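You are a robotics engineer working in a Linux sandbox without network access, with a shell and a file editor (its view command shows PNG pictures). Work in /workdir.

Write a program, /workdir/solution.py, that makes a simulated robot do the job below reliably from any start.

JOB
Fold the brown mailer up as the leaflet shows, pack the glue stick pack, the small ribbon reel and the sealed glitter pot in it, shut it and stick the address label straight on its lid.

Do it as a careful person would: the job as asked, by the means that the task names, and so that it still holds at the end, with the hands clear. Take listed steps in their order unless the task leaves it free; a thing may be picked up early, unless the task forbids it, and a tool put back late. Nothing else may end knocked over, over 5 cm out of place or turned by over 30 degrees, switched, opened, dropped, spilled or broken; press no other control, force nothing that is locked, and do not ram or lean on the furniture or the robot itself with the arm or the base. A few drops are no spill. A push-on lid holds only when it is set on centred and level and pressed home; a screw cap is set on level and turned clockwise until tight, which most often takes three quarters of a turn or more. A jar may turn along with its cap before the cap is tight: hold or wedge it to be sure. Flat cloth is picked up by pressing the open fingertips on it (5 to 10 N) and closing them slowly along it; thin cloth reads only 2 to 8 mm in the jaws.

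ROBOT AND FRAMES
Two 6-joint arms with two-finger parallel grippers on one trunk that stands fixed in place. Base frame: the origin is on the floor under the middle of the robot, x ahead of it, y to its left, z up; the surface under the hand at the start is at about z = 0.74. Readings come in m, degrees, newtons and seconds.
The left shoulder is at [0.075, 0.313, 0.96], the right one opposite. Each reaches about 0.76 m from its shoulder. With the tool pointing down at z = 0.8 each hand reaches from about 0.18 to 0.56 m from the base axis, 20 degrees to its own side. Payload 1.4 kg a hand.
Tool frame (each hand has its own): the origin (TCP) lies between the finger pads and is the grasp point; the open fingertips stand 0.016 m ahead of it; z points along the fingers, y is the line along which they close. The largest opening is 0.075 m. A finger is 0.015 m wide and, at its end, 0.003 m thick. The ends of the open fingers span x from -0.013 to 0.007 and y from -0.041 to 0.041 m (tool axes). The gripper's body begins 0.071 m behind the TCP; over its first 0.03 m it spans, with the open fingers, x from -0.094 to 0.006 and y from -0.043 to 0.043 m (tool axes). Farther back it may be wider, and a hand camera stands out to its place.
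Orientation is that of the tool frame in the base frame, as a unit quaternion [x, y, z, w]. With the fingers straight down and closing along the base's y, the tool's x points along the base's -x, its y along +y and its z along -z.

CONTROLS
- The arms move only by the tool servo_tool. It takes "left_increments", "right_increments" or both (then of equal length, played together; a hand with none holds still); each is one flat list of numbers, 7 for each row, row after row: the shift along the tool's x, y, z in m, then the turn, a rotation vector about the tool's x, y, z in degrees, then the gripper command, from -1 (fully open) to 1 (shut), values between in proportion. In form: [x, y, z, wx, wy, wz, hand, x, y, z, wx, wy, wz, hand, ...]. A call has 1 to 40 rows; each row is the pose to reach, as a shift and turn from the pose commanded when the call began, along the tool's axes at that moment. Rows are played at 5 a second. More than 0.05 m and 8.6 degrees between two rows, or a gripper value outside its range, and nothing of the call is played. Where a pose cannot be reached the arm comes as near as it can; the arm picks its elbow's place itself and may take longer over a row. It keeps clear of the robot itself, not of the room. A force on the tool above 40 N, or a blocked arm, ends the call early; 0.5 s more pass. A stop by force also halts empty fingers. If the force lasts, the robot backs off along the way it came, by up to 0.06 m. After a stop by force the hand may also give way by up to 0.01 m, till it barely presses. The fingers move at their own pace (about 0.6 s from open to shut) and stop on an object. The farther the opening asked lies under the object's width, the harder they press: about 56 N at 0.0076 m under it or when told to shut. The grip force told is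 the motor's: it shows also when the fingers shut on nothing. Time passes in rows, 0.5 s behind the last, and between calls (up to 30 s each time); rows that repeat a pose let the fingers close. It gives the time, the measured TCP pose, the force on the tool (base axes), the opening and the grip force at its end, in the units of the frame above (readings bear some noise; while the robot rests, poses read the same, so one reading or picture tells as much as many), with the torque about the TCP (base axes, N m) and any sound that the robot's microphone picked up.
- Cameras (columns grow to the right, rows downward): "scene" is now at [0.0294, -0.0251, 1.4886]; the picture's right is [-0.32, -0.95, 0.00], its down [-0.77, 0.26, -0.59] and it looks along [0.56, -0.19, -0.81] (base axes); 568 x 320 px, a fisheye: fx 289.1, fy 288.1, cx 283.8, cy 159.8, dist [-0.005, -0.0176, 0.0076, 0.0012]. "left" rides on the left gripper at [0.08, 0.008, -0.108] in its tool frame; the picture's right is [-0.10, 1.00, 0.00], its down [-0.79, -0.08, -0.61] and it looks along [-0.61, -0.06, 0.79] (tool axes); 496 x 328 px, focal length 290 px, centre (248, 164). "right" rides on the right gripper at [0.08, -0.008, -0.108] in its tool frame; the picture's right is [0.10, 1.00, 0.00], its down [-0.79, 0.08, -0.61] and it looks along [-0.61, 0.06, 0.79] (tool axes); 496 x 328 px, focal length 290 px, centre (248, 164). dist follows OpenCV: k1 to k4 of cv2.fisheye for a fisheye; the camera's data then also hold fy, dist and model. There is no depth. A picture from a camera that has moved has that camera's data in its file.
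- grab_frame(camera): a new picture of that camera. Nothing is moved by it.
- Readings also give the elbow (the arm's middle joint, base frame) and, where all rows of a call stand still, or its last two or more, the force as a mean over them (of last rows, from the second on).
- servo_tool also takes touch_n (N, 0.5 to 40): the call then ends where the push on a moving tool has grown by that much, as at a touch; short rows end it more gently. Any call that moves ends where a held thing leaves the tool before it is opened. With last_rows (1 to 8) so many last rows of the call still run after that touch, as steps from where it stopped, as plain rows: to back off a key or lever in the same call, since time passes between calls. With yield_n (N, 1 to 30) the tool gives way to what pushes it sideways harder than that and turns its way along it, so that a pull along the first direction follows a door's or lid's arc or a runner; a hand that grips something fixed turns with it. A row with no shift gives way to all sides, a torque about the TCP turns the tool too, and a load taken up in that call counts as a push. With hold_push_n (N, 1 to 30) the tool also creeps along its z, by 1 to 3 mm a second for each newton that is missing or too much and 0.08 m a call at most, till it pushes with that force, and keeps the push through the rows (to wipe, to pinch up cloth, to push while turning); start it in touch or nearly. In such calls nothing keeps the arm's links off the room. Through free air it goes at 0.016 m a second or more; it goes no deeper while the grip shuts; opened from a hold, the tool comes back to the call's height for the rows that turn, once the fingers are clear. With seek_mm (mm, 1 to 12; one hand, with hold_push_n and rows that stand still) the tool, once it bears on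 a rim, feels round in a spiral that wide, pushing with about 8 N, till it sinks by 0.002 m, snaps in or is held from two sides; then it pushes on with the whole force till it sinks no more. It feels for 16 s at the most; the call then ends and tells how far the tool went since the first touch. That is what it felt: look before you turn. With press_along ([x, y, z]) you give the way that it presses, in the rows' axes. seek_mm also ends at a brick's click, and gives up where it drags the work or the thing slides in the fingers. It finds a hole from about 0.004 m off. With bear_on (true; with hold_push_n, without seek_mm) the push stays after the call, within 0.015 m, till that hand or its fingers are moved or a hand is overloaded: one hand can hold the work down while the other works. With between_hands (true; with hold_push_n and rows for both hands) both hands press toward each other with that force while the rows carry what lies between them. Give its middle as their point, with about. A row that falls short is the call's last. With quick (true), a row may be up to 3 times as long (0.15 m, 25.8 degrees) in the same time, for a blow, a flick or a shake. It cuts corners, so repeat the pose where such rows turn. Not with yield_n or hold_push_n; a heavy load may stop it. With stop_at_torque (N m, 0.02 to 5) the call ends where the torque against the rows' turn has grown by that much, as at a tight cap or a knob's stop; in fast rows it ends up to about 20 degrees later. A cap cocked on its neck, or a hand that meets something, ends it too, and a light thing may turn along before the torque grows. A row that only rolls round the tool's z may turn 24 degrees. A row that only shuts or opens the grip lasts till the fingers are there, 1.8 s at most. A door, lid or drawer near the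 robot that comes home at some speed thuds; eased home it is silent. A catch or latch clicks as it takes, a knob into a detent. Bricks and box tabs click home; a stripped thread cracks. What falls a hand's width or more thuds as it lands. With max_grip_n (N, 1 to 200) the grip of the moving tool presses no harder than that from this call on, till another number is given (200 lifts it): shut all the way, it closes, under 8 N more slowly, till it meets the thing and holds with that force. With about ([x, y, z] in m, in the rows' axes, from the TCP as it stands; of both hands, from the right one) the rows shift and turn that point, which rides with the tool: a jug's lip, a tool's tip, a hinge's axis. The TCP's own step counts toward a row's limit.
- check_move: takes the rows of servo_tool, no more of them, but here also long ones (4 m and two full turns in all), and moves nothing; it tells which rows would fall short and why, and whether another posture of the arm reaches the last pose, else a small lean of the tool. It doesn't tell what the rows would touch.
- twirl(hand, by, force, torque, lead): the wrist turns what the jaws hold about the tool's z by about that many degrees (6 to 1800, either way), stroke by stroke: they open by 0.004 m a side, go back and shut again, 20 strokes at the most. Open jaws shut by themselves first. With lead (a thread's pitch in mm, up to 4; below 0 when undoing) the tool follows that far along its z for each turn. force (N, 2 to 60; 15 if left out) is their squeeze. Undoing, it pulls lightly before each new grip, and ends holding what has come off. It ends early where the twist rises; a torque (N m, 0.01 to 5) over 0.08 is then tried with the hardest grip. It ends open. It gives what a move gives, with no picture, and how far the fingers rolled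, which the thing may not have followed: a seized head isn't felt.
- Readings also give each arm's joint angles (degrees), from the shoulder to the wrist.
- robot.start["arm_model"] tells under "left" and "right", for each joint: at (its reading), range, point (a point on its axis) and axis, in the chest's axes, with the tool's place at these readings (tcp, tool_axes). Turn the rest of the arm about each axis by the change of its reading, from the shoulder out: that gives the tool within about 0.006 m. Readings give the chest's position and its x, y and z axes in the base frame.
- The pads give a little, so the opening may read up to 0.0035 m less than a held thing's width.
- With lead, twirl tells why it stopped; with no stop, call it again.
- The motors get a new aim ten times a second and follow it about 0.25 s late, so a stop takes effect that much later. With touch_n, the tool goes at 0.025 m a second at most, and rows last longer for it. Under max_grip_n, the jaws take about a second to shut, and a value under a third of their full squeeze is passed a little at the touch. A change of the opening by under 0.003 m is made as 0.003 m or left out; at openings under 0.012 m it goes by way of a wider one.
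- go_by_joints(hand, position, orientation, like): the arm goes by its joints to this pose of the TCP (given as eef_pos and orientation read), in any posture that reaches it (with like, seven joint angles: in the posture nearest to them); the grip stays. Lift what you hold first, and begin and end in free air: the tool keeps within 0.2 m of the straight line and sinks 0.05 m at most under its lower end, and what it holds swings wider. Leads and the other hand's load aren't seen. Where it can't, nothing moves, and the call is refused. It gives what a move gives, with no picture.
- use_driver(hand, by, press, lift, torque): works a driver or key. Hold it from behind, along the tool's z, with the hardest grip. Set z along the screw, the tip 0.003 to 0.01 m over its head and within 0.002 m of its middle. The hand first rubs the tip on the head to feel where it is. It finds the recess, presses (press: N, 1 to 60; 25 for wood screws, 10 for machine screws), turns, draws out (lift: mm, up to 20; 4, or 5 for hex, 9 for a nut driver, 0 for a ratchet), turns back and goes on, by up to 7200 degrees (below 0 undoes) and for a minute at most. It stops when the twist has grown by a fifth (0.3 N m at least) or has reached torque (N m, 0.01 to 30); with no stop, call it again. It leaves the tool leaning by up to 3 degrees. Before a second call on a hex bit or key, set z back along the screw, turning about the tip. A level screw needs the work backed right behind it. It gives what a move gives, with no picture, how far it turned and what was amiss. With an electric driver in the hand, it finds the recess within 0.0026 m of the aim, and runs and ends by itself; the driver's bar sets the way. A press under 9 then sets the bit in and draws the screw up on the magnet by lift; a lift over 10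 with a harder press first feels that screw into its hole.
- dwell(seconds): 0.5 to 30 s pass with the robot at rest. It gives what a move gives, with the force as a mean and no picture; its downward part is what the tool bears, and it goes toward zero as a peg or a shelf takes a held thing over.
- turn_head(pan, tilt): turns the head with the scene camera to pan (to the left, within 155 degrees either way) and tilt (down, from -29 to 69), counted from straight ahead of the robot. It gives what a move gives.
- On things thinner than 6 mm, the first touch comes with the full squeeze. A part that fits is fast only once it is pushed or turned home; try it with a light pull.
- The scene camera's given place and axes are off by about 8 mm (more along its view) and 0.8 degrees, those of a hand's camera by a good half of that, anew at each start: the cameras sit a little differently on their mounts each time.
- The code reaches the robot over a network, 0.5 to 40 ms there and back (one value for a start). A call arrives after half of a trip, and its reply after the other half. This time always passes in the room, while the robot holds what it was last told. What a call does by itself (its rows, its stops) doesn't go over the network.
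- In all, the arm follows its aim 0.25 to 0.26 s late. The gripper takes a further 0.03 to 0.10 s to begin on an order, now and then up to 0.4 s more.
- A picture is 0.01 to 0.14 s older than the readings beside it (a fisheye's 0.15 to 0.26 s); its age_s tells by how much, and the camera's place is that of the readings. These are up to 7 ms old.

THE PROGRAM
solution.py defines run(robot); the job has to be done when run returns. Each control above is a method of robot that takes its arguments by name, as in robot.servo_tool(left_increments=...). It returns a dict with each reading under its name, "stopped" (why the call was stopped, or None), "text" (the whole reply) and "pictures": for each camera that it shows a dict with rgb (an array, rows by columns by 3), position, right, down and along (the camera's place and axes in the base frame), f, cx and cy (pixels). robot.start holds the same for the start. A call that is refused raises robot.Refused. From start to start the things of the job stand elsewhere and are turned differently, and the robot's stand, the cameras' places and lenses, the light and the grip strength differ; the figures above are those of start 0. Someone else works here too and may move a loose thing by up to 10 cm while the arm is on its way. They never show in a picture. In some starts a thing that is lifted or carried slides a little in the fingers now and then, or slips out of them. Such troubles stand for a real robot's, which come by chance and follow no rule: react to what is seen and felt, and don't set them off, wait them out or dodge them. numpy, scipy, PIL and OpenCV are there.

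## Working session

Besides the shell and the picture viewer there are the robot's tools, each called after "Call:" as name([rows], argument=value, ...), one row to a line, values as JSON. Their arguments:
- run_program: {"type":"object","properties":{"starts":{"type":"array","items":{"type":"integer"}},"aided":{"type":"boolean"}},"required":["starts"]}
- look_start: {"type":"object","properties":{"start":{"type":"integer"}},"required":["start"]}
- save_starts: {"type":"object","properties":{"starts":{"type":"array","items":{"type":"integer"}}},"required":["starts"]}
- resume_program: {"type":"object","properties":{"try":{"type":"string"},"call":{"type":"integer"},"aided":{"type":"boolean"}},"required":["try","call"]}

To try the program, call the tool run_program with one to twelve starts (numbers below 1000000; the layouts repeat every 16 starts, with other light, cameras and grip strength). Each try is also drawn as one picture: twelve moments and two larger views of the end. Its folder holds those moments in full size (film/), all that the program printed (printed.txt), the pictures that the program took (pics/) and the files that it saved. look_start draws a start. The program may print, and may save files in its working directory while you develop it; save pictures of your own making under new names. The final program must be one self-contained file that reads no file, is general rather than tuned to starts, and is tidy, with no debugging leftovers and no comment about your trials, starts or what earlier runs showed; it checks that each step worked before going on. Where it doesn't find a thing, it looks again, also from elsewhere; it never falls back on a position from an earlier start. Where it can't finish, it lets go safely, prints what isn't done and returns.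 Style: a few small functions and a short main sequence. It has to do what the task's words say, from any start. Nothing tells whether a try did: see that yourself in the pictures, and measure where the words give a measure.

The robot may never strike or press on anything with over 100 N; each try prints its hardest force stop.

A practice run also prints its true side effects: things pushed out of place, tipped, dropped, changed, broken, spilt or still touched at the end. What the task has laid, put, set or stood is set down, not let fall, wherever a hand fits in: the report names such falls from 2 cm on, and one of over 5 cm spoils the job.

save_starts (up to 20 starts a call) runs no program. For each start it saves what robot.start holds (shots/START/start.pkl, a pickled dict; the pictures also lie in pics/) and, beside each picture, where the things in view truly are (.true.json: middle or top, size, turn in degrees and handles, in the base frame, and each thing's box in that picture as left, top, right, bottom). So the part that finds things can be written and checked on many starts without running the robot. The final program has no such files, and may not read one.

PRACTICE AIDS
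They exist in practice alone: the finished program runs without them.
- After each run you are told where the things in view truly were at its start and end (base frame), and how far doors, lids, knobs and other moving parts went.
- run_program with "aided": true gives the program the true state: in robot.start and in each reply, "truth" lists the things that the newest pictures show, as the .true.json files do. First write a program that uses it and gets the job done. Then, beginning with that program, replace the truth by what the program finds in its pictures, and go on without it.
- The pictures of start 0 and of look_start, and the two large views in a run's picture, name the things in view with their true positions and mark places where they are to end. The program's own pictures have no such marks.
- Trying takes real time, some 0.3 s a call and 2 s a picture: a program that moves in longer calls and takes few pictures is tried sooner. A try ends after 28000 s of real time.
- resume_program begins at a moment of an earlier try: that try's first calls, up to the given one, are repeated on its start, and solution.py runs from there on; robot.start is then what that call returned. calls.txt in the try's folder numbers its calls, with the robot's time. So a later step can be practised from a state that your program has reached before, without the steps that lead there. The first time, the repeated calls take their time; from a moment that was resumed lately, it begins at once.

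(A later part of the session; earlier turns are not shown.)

```bash
cd /workdir && ls && wc -l src/*.py && cat src/10_geometry.py src/20_arm.py src/30_mailer.py
```

```text
dev
lg.sh
mk.sh
pics
runs
shots
solution.py
src
start0
v
   90 src/10_geometry.py
   76 src/20_arm.py
   97 src/30_mailer.py
  222 src/40_vision.py
   85 src/45_things.py
  248 src/50_rig.py
  113 src/60_shift.py
  221 src/70_fold.py
  100 src/75_sides.py
  109 src/80_lid.py
   82 src/85_pack.py
 1443 total
"""Fold the mailer, pack the three items, shut it and stick the address label on its lid.

Lengths are in metres and angles in degrees. The mailer's own axes are u (to its right), v (from the
front wall to the lid) and w (up). Its pose, its crease angles and the errors of both arms and of all
cameras are estimated together by fitting a model of the blank to the edges seen in the pictures.
"""
from collections import namedtuple

import cv2
import numpy as np
from scipy.ndimage import map_coordinates
from scipy.optimize import least_squares
from scipy.spatial.transform import Rotation

TABLE = 0.74
SIDE = {'left': 1, 'right': -1}
OTHER = {'left': 'right', 'right': 'left'}
X, Y, Z = np.eye(3)
DOWN = np.diag([-1., 1, -1])


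class Trouble(Exception):
    """A step did not go as planned."""


class Slip(Trouble):
    """What was between the jaws has left them."""


# ---------------------------------------------------------------- geometry

def sind(a):
    return np.sin(np.radians(a))


def cosd(a):
    return np.cos(np.radians(a))


def wrap(a):
    return (a + 180) % 360 - 180


def unit(v):
    return v / (np.linalg.norm(v, axis=-1, keepdims=True) + 1e-12)


def spin(vector):
    return cv2.Rodrigues(np.radians(np.asarray(vector, float)))[0]


def spin_between(A, B):
    return Rotation.from_matrix(A.T @ B).as_rotvec(degrees=True)


def frame(z, x):
    z = unit(z)
    x = unit(x - z * (z @ x))
    return np.column_stack([x, np.cross(z, x), z])


def shifts(axes):
    """Twists (velocity of the origin, rate of turn) of unit shifts along these axes."""
    return np.hstack([axes, 0 * axes])


def turns(axes, points):
    """Twists of turns by one degree about these axes through these points."""
    return np.radians(np.hstack([np.cross(points, axes), axes]))


def camera_of(picture):
    return np.array(picture['position']), np.column_stack([picture['right'], picture['down'], picture['along']])


def project(picture, camera, points):
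    """Pixels of points in the base frame."""
    d = (points - camera[0]) @ camera[1]
    centre = [picture['cx'], picture['cy']]
    if picture.get('model') != 'fisheye':
        return d[..., :2] / np.maximum(d[..., 2:], 1e-3) * picture['f'] + centre
    r = np.hypot(d[..., :1], d[..., 1:2]) + 1e-9
    a = np.arctan2(r, d[..., 2:])
    a = a * (1 + sum(k * a ** (2 * i + 2) for i, k in enumerate(picture['dist'])))
    return d[..., :2] * a / r * [picture['f'], picture['fy']] + centre


def sample(image, pixels):
    return map_coordinates(image, [pixels[..., 1], pixels[..., 0]], order=1, cval=np.nan)


# ---------------------------------------------------------------- the arms

LIMITS = np.array([[-148, 173], [-88, 118], [2, 175], [-88, 88], [2, 178], [-118, 118]], float)
STIFFNESS = np.array([80, 80, 80, 11, 11, 11.])  # N m per radian
STAND = np.array([0.15, 0.85])                   # how far forward and up the robot's stand reaches
TIP = 0.016                                      # the fingertips stand this far ahead of the TCP


def shoulder(hand):
    return np.array([0.06, 0.3 * SIDE[hand], 0.96])


def joints(hand, tip, R):
    """Joint angles for a pose of the fingertips, and how many degrees they stay within their limits."""
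    s = SIDE[hand]
    wrist = tip - R @ [0.044, 0, 0.1663 + TIP] - shoulder(hand)
    swing = np.degrees(np.arctan2(wrist[1], wrist[0]))
    pitch, yaw, roll = Rotation.from_matrix(spin(-swing * Z) @ R @ DOWN).as_euler('YXZ', degrees=True)
    r, h = np.hypot(*wrist[:2]) - 0.02 + 0.074 * sind(pitch), wrist[2] + 0.074 * cosd(pitch)
    a, b, d = 0.264, 0.2522, np.hypot(r, h)
    bend, rise = np.degrees(np.arccos(np.clip([(d * d - a * a - b * b) / (2 * a * b), (d * d + a * a - b * b) / (2 * a * d)], -1, 1)))
    upper, elbow = np.degrees(np.arctan2(r, h)) - rise, bend + 13.76
    q = np.array([-s * swing, upper, elbow, 180 + pitch - upper - elbow, 90 + s * yaw, s * roll])
    return q, min(*(q - LIMITS[:, 0]), *(LIMITS[:, 1] - q), 1000 * (a + b - d) - 2)


def forward(hand, q):
    """The pose of the fingertips for joint angles, and each joint's axis and a point on it."""
    s = SIDE[hand]
    links = [(shoulder(hand), -s * Z, 0), ([0.02, 0, 0], Y, 0), ([0, 0, 0.264], Y, 90),
             ([0.245, 0, 0.06], Y, 90), ([0, 0, -0.074], s * X, 90), ([0, 0, 0], s * Z, 0)]
    p, R, axes, points = np.zeros(3), np.eye(3), [], []
    for (offset, axis, zero), angle in zip(links, q):
        p = p + R @ offset
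        axes.append(R @ axis)
        points.append(p)
        R = R @ spin(axis * (angle - zero))
    return p + R @ [-0.044, 0, -0.1663 - TIP], R @ DOWN, np.array(axes), np.array(points)


def as_it_is(hand, errors, tip, R):
    """The true pose for a pose that is read, and the twists of the errors: shift, tilt, joint offsets."""
    tilt, base = spin([*errors[3:5], 0]), shoulder(hand)
    tip, R, axes, points = forward(hand, joints(hand, tip, R)[0] + errors[5:11])
    moved = (np.vstack([tip, base, base, points]) - base) @ tilt.T + base + errors[:3]
    return moved[0], tilt @ R, np.vstack([shifts(np.eye(3)), turns(np.vstack([X, Y, axes @ tilt.T]), moved[1:])])


def command_for(hand, errors, tip, R, force):
    """The joint angles to command for the soft arm to be at a true pose and exert a force there."""
    tilt, base = spin([*errors[3:5], 0]), shoulder(hand)
    tip = tilt.T @ (tip - errors[:3] - base) + base
    q, margin = joints(hand, tip, tilt.T @ R)
    axes, points = forward(hand, q)[2:]
    q = q - errors[5:11] + np.degrees(np.cross(axes, tip - points) @ force / STIFFNESS)
    return q, min(margin + 5, *(q - LIMITS[:, 0]), *(LIMITS[:, 1] - q), q[2] - 16)


def arm_balls(hand, tip, R, opening):
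    """Balls (x, y, z, radius) that fill the fingers, the gripper with its camera, and the arm."""
    finger = [(-2, 2, -4, 6), (-6, 3, -14, 9), (-5, 6, -28, 11), (-20, 5, -28, 11), (-9, 10, -48, 16), (-34, 10, -48, 16),
              (-12, 14, -70, 19), (-38, 14, -70, 19), (-62, 14, -70, 19)]
    body = [(x, y, -102, 22) for x in (-12, -44, -76) for y in (-25, 25)] + [(-44, 0, -140, 36), (40, 0, -150, 20), (88, 0, -141, 26)]
    balls = np.array([(x, s * (y + 500 * opening), z, r) for s in (-1, 1) for x, y, z, r in finger] + body) / 1000
    balls[:, :3] = tip + balls[:, :3] @ R.T
    axes, points = forward(hand, joints(hand, tip, R)[0])[2:]
    motor = [(*(points[4] + SIDE[hand] * out * axes[4]), 0.036) for out in (0.045, 0.072)]
    links = np.vstack([np.linspace(a, b, 6) for a, b in zip(points[1:4], points[2:5])])
    return np.vstack([balls, motor, np.c_[links, np.full(len(links), 0.05)]])


def gap_to_stand(hand, tip, R, opening):
    balls = arm_balls(hand, tip, R, opening)
    return (np.hypot(*np.maximum(balls[:, [0, 2]] - STAND, 0).T) - balls[:, 3]).min()


# ---------------------------------------------------------------- the mailer

Panel = namedtuple('Panel', 'parent crease way outline')
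HALF_CARD = 0.0015


def mailer_panels():
    """Each panel's parent, a point of its crease, the way it points and its outline, all as it lies flat."""
    middle = {
        'base': (None, 0, 0, [(88.5, -51.5), (88.5, 51.5)]),
        'front': ('base', -51.5, -1, [(0, -94), (8.5, -98.5), (11, -104.5), (85, -104.5), (85, -51.5)]),
        'back': ('base', 51.5, 1, [(85, 51.5), (85, 104.5)]),
        'lid': ('back', 104.5, 1, [(77, 104.5), (77, 204)]),
        'flap': ('lid', 204, 1, [(73, 204), (73, 233), (70, 241), (64, 248), (54, 252)])}
    ear = [(85, 53), (131, 53), (131, 86.5), (106, 101), (85, 101.5)]
    sides = {
        'front ear': ('front', 85, [(u, -v) for u, v in ear[::-1]]),
        'back ear': ('back', 85, ear),
        'outer': ('base', 88.5, [(88.5, -52), (141.5, -52), (141.5, 52), (88.5, 52)]),
        'top': ('outer', 141.5, [(141.5, -48.3), (148, -48.3), (148, 48.3), (141.5, 48.3)]),
        'inner': ('top', 148, [(148, -48.3), (197, -45.7), (197, 45.7), (148, 48.3)]),
        'wing': ('lid', 77, [(77, 106.5), (88, 109), (100, 118), (112, 133), (121.5, 150), (121.5, 181), (77, 201)])}
    panels = {name: (parent, (0, v), (0, way), half + [(-a, b) for a, b in half[::-1] if a])
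              for name, (parent, v, way, half) in middle.items()}
    for hand, s in SIDE.items():
        for name, (parent, u, outline) in sides.items():
            panels[f'{hand} {name}'] = (f'{hand} {parent}' if parent in sides else parent, (-s * u, 0), (-s, 0),
                                        [(-s * a, b) for a, b in outline[::-s]])
    return {name: Panel(parent, np.r_[crease, 1.5] / 1000, np.r_[way, 0.], np.array([(u, v, 1.5) for u, v in outline]) / 1000)
            for name, (parent, crease, way, outline) in panels.items()}


PANELS = mailer_panels()
NAMES = list(PANELS)
CREASES = NAMES[1:]


def carries(crease, name):
    return name is not None and (name == crease or carries(crease, PANELS[name].parent))


def panel_map():
    """Which panel covers each square millimetre of the flat blank; -1 for none."""
    cells = np.full((600, 600), -1, np.int16)
    for k, panel in enumerate(PANELS.values()):
        cv2.fillPoly(cells, [np.int32(np.round(panel.outline[:, :2] * 1000 + 300))], k)
    return cells


def panel_at(flat):
    cell = np.int32(np.clip(np.round(flat[..., :2] * 1000 + 300), 0, 599))
    return PANEL_MAP[cell[..., 1], cell[..., 0]]


def rim_points(spacing=0.007):
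    """Points along all panel outlines: the panel, the place, the outward direction and whether the card is cut there."""
    found = []
    for k, panel in enumerate(PANELS.values()):
        for a, b in zip(panel.outline, np.roll(panel.outline, -1, 0)):
            count = int(np.linalg.norm(b - a) / spacing) + 1
            for t in (np.arange(count) + 0.5) / count:
                point, out = a + t * (b - a), np.cross(unit(b - a), Z)
                beyond = panel_at(point + 0.002 * out)
                found.append((k, point, out, beyond < 0 or NAMES[beyond] != panel.parent and PANELS[NAMES[beyond]].parent != NAMES[k]))
    return [np.array(column) for column in zip(*found)]


PANEL_MAP = panel_map()
RIM_PANEL, RIM_POINT, RIM_OUT, RIM_CUT = rim_points()
RIM_CARRIED = np.array([[carries(crease, name) for crease in CREASES] for name in NAMES])[RIM_PANEL]


def fold(pose, angles):
    """Each panel's turn and shift from flat to base coordinates, and the twists of x, y, yaw and all creases."""
    placed = {'base': (spin(pose[2] * Z), np.array([*pose[:2], TABLE]))}
    axes, points = [Z], [placed['base'][1]]
    for name, angle in zip(CREASES, angles):
        panel = PANELS[name]
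        R, t = placed[panel.parent]
        axis = np.array([panel.way[1], -panel.way[0], 0])
        bent = R @ spin(axis * angle)
        axes.append(R @ axis)
        points.append(t + R @ panel.crease)
        placed[name] = bent, points[-1] - bent @ panel.crease
    R, t = map(np.array, zip(*placed.values()))
    return R, t, np.vstack([shifts(np.array([X, Y])), turns(np.array(axes), np.array(points))])


def first_hit(R, t, eye, points):
    """The panel that the ray from the eye through each point meets first; -1 for none."""
    start = np.einsum('kji,kj->ki', R, eye - t)[:, None]
    rays = (points - eye) @ R
    reach = (HALF_CARD * (1 + np.sign(start[..., 2] - HALF_CARD)) - start[..., 2]) / (rays[..., 2] + 1e-12)
    met = (panel_at(start + reach[..., None] * rays) == np.arange(len(R))[:, None]) & (reach > 0)
    return np.where(met.any(0), np.where(met, reach, np.inf).argmin(0), -1)
```

```bash
cd /workdir && cat src/40_vision.py src/45_things.py
```

```text
# ---------------------------------------------------------------- fitting the model to pictures

ARM = {'left': slice(0, 11), 'right': slice(11, 22)}
MOUNT = {'left': slice(22, 28), 'right': slice(28, 34), 'scene': slice(34, 40)}
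JITTER, POSE, ANGLES = slice(40, 46), slice(46, 49), slice(49, 49 + len(CREASES))
ARM_SPREAD = [.01, .006, .004, .7, .7, 1, 1, 1, 3, 2, 2]
ARM_DRIFT = [.0005] * 3 + [0, 0, .05, .05, .05, .15, .15, .15]
MOUNT_SPREAD = {'left': [.003] * 3 + [.4] * 3, 'right': [.003] * 3 + [.4] * 3, 'scene': [.006] * 3 + [.6] * 3}
JITTER_SPREAD = {'left': [.001] * 3 + [.25] * 3, 'right': [.001] * 3 + [.25] * 3, 'scene': [.0003] * 3 + [.03] * 3}

View = namedtuple('View', 'name picture poses openings brown light')


def make_view(name, picture, poses, openings):
    rgb = cv2.GaussianBlur(np.float32(picture['rgb']), (0, 0), 0.6)
    return View(name, picture, poses, openings, rgb[..., 0] - rgb[..., 2], rgb.mean(2))


def true_camera(state, view):
    """The camera's true place and axes, and how each entry of the state moves it."""
    place, axes = camera_of(view.picture)
    twists = np.zeros((len(state), 6))
    if view.name in SIDE:
        tip, R = view.poses[view.name]
        true_tip, true_R, twists[ARM[view.name]] = as_it_is(view.name, state[ARM[view.name]], tip, R)
        place, axes = true_tip + true_R @ R.T @ (place - tip), true_R @ R.T @ axes
    twists[MOUNT[view.name]] = twists[JITTER] = np.vstack([shifts(axes.T), turns(axes.T, place)])
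    error = state[MOUNT[view.name]] + state[JITTER]
    return (place + axes @ error[:3], axes @ spin(error[3:])), twists


def behind_arms(state, view, eye, points):
    """Which points an arm hides from the eye."""
    balls = np.vstack([arm_balls(hand, *as_it_is(hand, state[ARM[hand]], *view.poses[hand])[:2], view.openings[hand])
                       for hand in SIDE])
    balls = balls[np.linalg.norm(balls[:, :3] - eye, axis=1) > 0.08]
    rays, centres = points - eye, balls[:, :3] - eye
    along = np.clip(unit(rays) @ centres.T, 0, np.linalg.norm(rays, axis=1)[:, None])
    misses = (centres ** 2).sum(1) + along ** 2 - 2 * along * (unit(rays) @ centres.T)
    return (misses < (balls[:, 3] + 0.003) ** 2).any(1)


Edges = namedtuple('Edges', 'index pixels steps shade J')


def visible_edges(state, view, chosen=slice(None)):
    """The rim points that should show as edges, with their pixels, a pixel's step outward and their Jacobian.

    Where more card lies beyond an edge, its shade tells whether that should be lighter (1) or darker (-1).
    """
    camera, camera_twists = true_camera(state, view)
    eye, index = camera[0], np.arange(len(RIM_PANEL))[chosen]
    R, t, twists = fold(state[POSE], state[ANGLES])
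    faces = R[:, :, 2] * np.sign(((eye - t) * R[:, :, 2]).sum(1) - HALF_CARD)[:, None]
    panel = RIM_PANEL[index]
    out, face = np.einsum('nij,nj->ni', R[panel], RIM_OUT[index]), faces[panel]
    points = np.einsum('nij,nj->ni', R[panel], RIM_POINT[index]) + t[panel] + HALF_CARD * face
    rays, pixel = unit(points - eye), np.linalg.norm(points - eye, axis=1)[:, None] / view.picture['f']
    normal = unit(np.cross(np.cross(face, out), rays))
    normal *= np.sign((normal * out).sum(1))[:, None]
    step = normal * pixel
    shows = (first_hit(R, t, eye, points - 2 * step - 0.0005 * out) == panel) & ((points - eye) @ camera[1][:, 2] > 0.04)
    beyond = first_hit(R, t, eye, points + 2 * step + 0.002 * normal)
    shade = np.where(beyond < 0, 0, np.fix(2.5 * (faces[beyond, 2].clip(0) - face[:, 2].clip(0))).clip(-1, 1))
    shows &= ((beyond < 0) | (shade != 0)) & ~behind_arms(state, view, eye, points)
    points = points - 2 * HALF_CARD * face * (RIM_CUT[index] & (shade > 0) & ((face * normal).sum(1) < 0))[:, None]
    wrench = np.hstack([normal, np.cross(points, normal)]) / pixel
    J = -wrench @ camera_twists.T
    J[:, POSE.start:] = wrench @ twists.T * np.hstack([np.ones((len(index), 3)), RIM_CARRIED[index]])
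    pixels = project(view.picture, camera, points)
    shows &= ((pixels > 3) & (pixels < np.array(view.brown.shape[::-1]) - 4)).all(1)
    steps = project(view.picture, camera, points + step) - pixels
    return Edges(*(column[shows] for column in (index, pixels, steps, shade, J)))


def edge_offsets(view, edges, reach):
    """How many pixels farther out than expected the edges lie; nan where none is within reach."""
    offsets = np.arange(-np.ceil(np.max(reach, initial=1)) - 1, np.ceil(np.max(reach, initial=1)) + 1.1, 0.5)
    spots = edges.pixels[:, None] + offsets[:, None] * edges.steps[:, None]
    inner = edges.shade[:, None] != 0
    profile = np.where(inner, -0.5 * edges.shade[:, None] * sample(view.light, spots), sample(view.brown, spots))
    fall, offsets = np.nan_to_num(profile[:, :-3] - profile[:, 3:]), offsets[:-3] + 0.75
    least = np.where(inner, 0.06, 0.15) * (np.abs(profile[:, :-3]) + 15)
    peak = (fall[:, 1:-1] >= fall[:, :-2]) & (fall[:, 1:-1] >= fall[:, 2:]) & (fall > least)[:, 1:-1]
    worth = peak * fall[:, 1:-1] * (1 - (offsets[1:-1] / np.reshape(reach, (-1, 1)) / 1.2) ** 2)
    best, rows = worth.argmax(1) + 1, np.arange(len(spots))
    a, b, c = (fall[rows, best + k] for k in (-1, 0, 1))
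    return np.where(worth.max(1) > 0, offsets[best] + 0.25 * (a - c) / (a - 2 * b + c - 1e-6), np.nan)


def support(state, view, chosen=slice(None)):
    """For each rim point that should show, how well it lies on an edge (0 to 1)."""
    return np.nan_to_num(np.exp(-(edge_offsets(view, visible_edges(state, view, chosen), 3) / 1.5) ** 2))


def refine(mean, covariance, view, state, narrowings=(1, .7, .5, .35, .2, .1, .05, 0)):
    """One picture's update of a Kalman filter, iterated from this state."""
    prior, spread = np.linalg.inv(covariance), covariance
    for narrowing in narrowings:
        edges = visible_edges(state, view)
        reach = np.clip(2.5 * narrowing * np.sqrt((edges.J @ covariance * edges.J).sum(1)), 3, 40)
        offsets = edge_offsets(view, edges, reach)
        J, reach, offsets = (a[np.isfinite(offsets)] for a in (edges.J, reach, offsets))
        change = 0 * state
        for _ in range(4):
            weights = 0.4 / (1 + ((offsets - J @ change) * 3 / reach) ** 2) ** 2 * 3 / reach
            spread = np.linalg.inv(prior + J.T * weights @ J)
            change = spread @ (J.T @ (weights * offsets) - prior @ (state - mean))
        state = state + change
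    return state, (spread + spread.T) / 2


def scan_crease(state, view, crease, span):
    """The state with this crease at the angle, within the span, that fits the picture best."""
    k, trials = CREASES.index(crease), []
    for change in np.arange(-span, span + 1, 3.):
        trial = state.copy()
        trial[ANGLES.start + k] += change
        fits = support(trial, view, RIM_CARRIED[:, k])
        trials.append(((fits - 0.2).sum() - (change / span) ** 2, trial))
    return max(trials, key=lambda trial: trial[0])[1]


def search_pose(state, view, yaws):
    """The state with the mailer at the place and the yaw where its outline matches the picture best."""
    camera, cell, half = true_camera(state, view)[0], 0.004, 80
    xs, ys = np.arange(-0.12, 0.95, cell), np.arange(-0.7, 0.7, cell)
    table = np.stack(np.broadcast_arrays(xs[:, None], ys, TABLE), -1)
    brown = np.nan_to_num(sample(view.brown / (view.light + 20), project(view.picture, camera, table)))
    brown = np.float32(np.clip(brown - np.median(brown[100:200, 100:250]).clip(max=0.05), 0, 0.2))
    trials = []
    for yaw in yaws:
        R, t, _ = fold([*state[POSE][:2], yaw], state[ANGLES])
        shape = np.zeros((2 * half + 1,) * 2, np.uint8)
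        for panel, Q, shift in zip(PANELS.values(), R, t):
            rays = panel.outline @ Q.T + shift - camera[0]
            flat = camera[0][:2] + rays[:, :2] * (TABLE - camera[0][2]) / rays[:, 2:] - state[POSE][:2]
            cv2.fillPoly(shape, [np.int32(np.round(flat[:, ::-1] / cell + half))], 1)
        inside, around = shape - cv2.erode(shape, np.ones((7, 7))), cv2.dilate(shape, np.ones((7, 7))) - shape
        match = cv2.matchTemplate(brown, np.float32(inside / inside.sum() - around / around.sum()), cv2.TM_CCORR)
        i, j = np.unravel_index(match.argmax(), match.shape)
        trials.append((match[i, j], xs[i + half], ys[j + half], yaw))
    state = state.copy()
    state[POSE] = max(trials)[1:]
    return state


def fingertip_pixels(light, expected):
    """Where the dark fingertips end near the expected pixels; nan if that isn't clear."""
    found = []
    for x, y in np.int32(expected):
        window = cv2.resize(light[y - 26:y + 34, x - 30:x + 30], None, fx=4, fy=4)
        labels = cv2.connectedComponents(np.uint8(window < (np.percentile(window[-30:], 15) + np.median(window[:24])) / 2))[1]
        ys, xs = np.nonzero(labels == np.bincount(labels[-1], minlength=2)[1:].argmax() + 1)
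        top = ys.min(initial=len(labels))
        found.append([xs[ys < top + 6].mean() / 4 + x - 30.4, top / 4 + y - 26.5] if 0 < top < 210 else [np.nan] * 2)
    return np.array(found)


class Estimate:
    """All that is known of the arms' errors, the cameras' mounts and the mailer."""

    def __init__(self):
        spread = np.r_[ARM_SPREAD, ARM_SPREAD, *MOUNT_SPREAD.values(), np.ones(9), [0.5] * len(CREASES)]
        self.state, self.covariance = np.zeros(len(spread)), np.diag(spread ** 2)

    @property
    def pose(self):
        return self.state[POSE].copy()

    def angle(self, crease):
        return self.state[ANGLES][CREASES.index(crease)]

    def spread(self, crease):
        return np.sqrt(self.covariance.diagonal()[ANGLES][CREASES.index(crease)])

    def doubt(self, entries, spread):
        self.covariance[entries, entries] += np.diag(np.square(spread))

    def reset(self, entries, values, spread):
        self.state[entries] = values
        self.covariance[entries, :] = self.covariance[:, entries] = 0
        self.doubt(entries, spread)

    def expect(self, crease, angle, spread=10):
        k = ANGLES.start + CREASES.index(crease)
        self.reset(slice(k, k + 1), angle, [spread])

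    def take_in(self, view):
        """Fit the model to a picture. Tells whether it fitted; if not, the estimate stays as it was."""
        self.reset(JITTER, 0, JITTER_SPREAD[view.name])
        if view.name in SIDE:
            self.doubt(ARM[view.name], ARM_DRIFT)
        state, covariance = refine(self.state, self.covariance, view, self.state)
        doubtful = [crease for crease in CREASES if self.spread(crease) > 5]
        for crease in doubtful:
            state = scan_crease(state, view, crease, 3 * round(self.spread(crease)))
        if doubtful:
            state, covariance = refine(self.state, self.covariance, view, state, (.1, .05, 0, 0))
        fits = support(state, view)
        if len(fits) < 20 or fits.mean() < 0.5:
            return False
        self.state, self.covariance = state, covariance
        return True

    def take_in_fingertips(self, views):
        """Tie a hand's camera to its fingertips, from pictures with one opening and changing backgrounds."""
        view = views[-1]
        camera, twists = true_camera(self.state, view)
        tip, R, _ = as_it_is(view.name, self.state[ARM[view.name]], *view.poses[view.name])
        points = np.array([tip + R @ [0.005, s * (view.openings[view.name] / 2 + 0.0015), 0] for s in (-1, 1)])
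        expected = project(view.picture, camera, points)
        missed = (fingertip_pixels(np.percentile([v.light for v in views], 75, axis=0), expected) - expected).ravel()
        J = np.zeros((4, len(self.state)))
        for k in range(len(self.state))[MOUNT[view.name]]:
            moved = points - 1e-3 * (twists[k, :3] + np.cross(twists[k, 3:], points))
            J[:, k] = 1e3 * (project(view.picture, camera, moved) - expected).ravel()
        J, missed = J[np.isfinite(missed)], missed[np.isfinite(missed)]
        gain = self.covariance @ J.T @ np.linalg.inv(J @ self.covariance @ J.T + np.eye(len(J)))
        self.state, self.covariance = self.state + gain @ missed, self.covariance - gain @ J @ self.covariance


# ---------------------------------------------------------------- finding the items and the label

# The tint tells the thing's own colour by the logarithms of red to green and of green to blue; the share is
# how much of the thing shows it at least, the rest being white. The spread is that of its height and its turns.
Thing = namedtuple('Thing', 'name corners tint share spread')
Sight = namedtuple('Sight', 'centre yaw fit')


def block(*size):
    return np.array([(x, y, z) for x in (-1, 1) for y in (-1, 1) for z in (-1, 1)]) * size / 2


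def drum(diameter, height):
    return np.array([(cosd(a), sind(a), z) for a in range(0, 360, 12) for z in (-1, 1)]) * [diameter, diameter, height] / 2


PACK = Thing('glue stick pack', block(0.028, 0.104, 0.018), lambda warm, yellow: (warm < -0.3) & (yellow < 0.35), 0.6, (0.004, 20, 4, 40))
REEL = Thing('ribbon reel', drum(0.053, 0.022), lambda warm, yellow: warm > 0.48, 0, (0.004, 1, 15, 15))
POT = Thing('glitter pot', drum(0.039, 0.025), lambda warm, yellow: (warm < 0) & (yellow > 0.35), 0.08, (0.004, 1, 15, 15))
LABEL = Thing('label', block(0.05, 0.075, 0), lambda warm, yellow: warm == np.inf, 0, (0.002, 20, 2, 2))


def white_masks(red, blue):
    """Guesses at what is white: all above some brightness, or the small pale patches that edges enclose."""
    for drop in np.arange(0.08, 1.3, 0.06):
        yield blue > blue.max() - drop
    slope = np.linalg.norm(np.gradient(cv2.GaussianBlur(np.dstack([red, blue]), (0, 0), 0.8), axis=(0, 1)), axis=(0, 3))
    pale = (red - blue < 0.35) & (blue > np.percentile(blue, 90) - 0.6)
    for least in 0.02, 0.03, 0.045, 0.07:
        _, patches, stats, _ = cv2.connectedComponentsWithStats(np.uint8(slope < least), connectivity=4)
        small = (stats[:, cv2.CC_STAT_AREA] > 80) & (stats[:, cv2.CC_STAT_AREA] < 5000)
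        yield cv2.dilate(np.uint8(small[patches] & pale & (slope < least)), np.ones((5, 5))) > 0


def outlines(view, camera, thing, near, reach):
    """The convex outlines of blobs in the thing's colours, as they would lie on a level plane round a point."""
    corner, kernel = near[:2] - reach, np.ones((9, 9))
    cells = np.stack(np.meshgrid(*[np.arange(0, 2 * reach, 0.001)] * 2), -1) + corner
    pixels = np.float32(project(view.picture, camera, np.dstack([cells, np.full(cells.shape[:2], near[2])])))
    red, green, blue = cv2.split(np.log(cv2.remap(np.float32(view.picture['rgb']), pixels, None, cv2.INTER_LINEAR) + 8))
    tinted = cv2.morphologyEx(np.uint8(thing.tint(red - green, green - blue)), cv2.MORPH_OPEN, np.ones((3, 3)))
    for white in white_masks(red, blue) if thing.share < 0.5 else [False]:
        mask = cv2.morphologyEx(cv2.morphologyEx(tinted | white, cv2.MORPH_CLOSE, kernel), cv2.MORPH_OPEN, kernel)
        for blob in cv2.findContours(mask, cv2.RETR_LIST, cv2.CHAIN_APPROX_SIMPLE)[0]:
            (x, y, w, h), hull, area = cv2.boundingRect(blob), cv2.convexHull(blob), -cv2.contourArea(blob, True)
            if area > 0.75 * cv2.contourArea(hull) and tinted[y:y + h, x:x + w].sum() >= thing.share * area:
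                yield np.float32(hull[:, 0] / 1000 + corner)


def shadow(points, eye, height):
    """The convex outline that these points cover, seen from the eye, on a plane at this height."""
    flat = eye[:2] + (points - eye)[:, :2] * (height - eye[2]) / (points - eye)[:, 2:]
    return flat[cv2.convexHull(np.float32(flat), returnPoints=False)[:, 0]]


def beyond(hull, points):
    out = unit(np.roll(hull, -1, 0) - hull) @ [[0, -1], [1, 0]]
    return (points @ out.T - (hull * out).sum(1)).max(1)


def fit_outline(thing, outline, eye, height, tilt):
    """The pose in which the thing would show this outline, and how well it does (0 to 1)."""
    middle, size, angle = cv2.minAreaRect(outline)
    start, ring = np.r_[middle, height, (angle + 90 * (size[0] > size[1])) % 180 - 180, tilt, 0], np.vstack([outline, outline[:1]])
    run = np.r_[0, np.cumsum(np.linalg.norm(np.diff(ring, axis=0), axis=1))]
    points, spread = between(np.linspace(0, run[-1], 48), run, ring).T, np.r_[0.02, 0.02, thing.spread]

    def hull(change):
        pose = start + change * spread
        return shadow(pose[:3] + Rotation.from_euler('ZXY', pose[3:], degrees=True).apply(thing.corners), eye, height)

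    best = least_squares(lambda change: np.r_[np.arcsinh(beyond(hull(change), points) / 0.002), change], np.zeros(6), max_nfev=20)
    areas = [cv2.contourArea(np.float32(shape)) for shape in (outline, hull(best.x))]
    pose = start + best.x * spread
    return Sight(pose[:3], pose[3], min(areas) / max(areas) - best.cost / 60)


def sight(state, view, thing, near, reach, tilt=0):
    """Where the picture shows the thing, within reach of a point and at about its height; None if nowhere."""
    camera, (width, length, _) = true_camera(state, view)[0], np.ptp(thing.corners, axis=0)
    sights = [fit_outline(thing, outline, camera[0], near[2], tilt) for outline in outlines(view, camera, thing, near, reach)
              if 0.55 < cv2.contourArea(outline) / width / length < 2.5 and 0.8 < max(cv2.minAreaRect(outline)[1]) / length < 2.2]
    return max((seen for seen in sights if seen.fit > 0.5), key=lambda seen: seen.fit, default=None)
```

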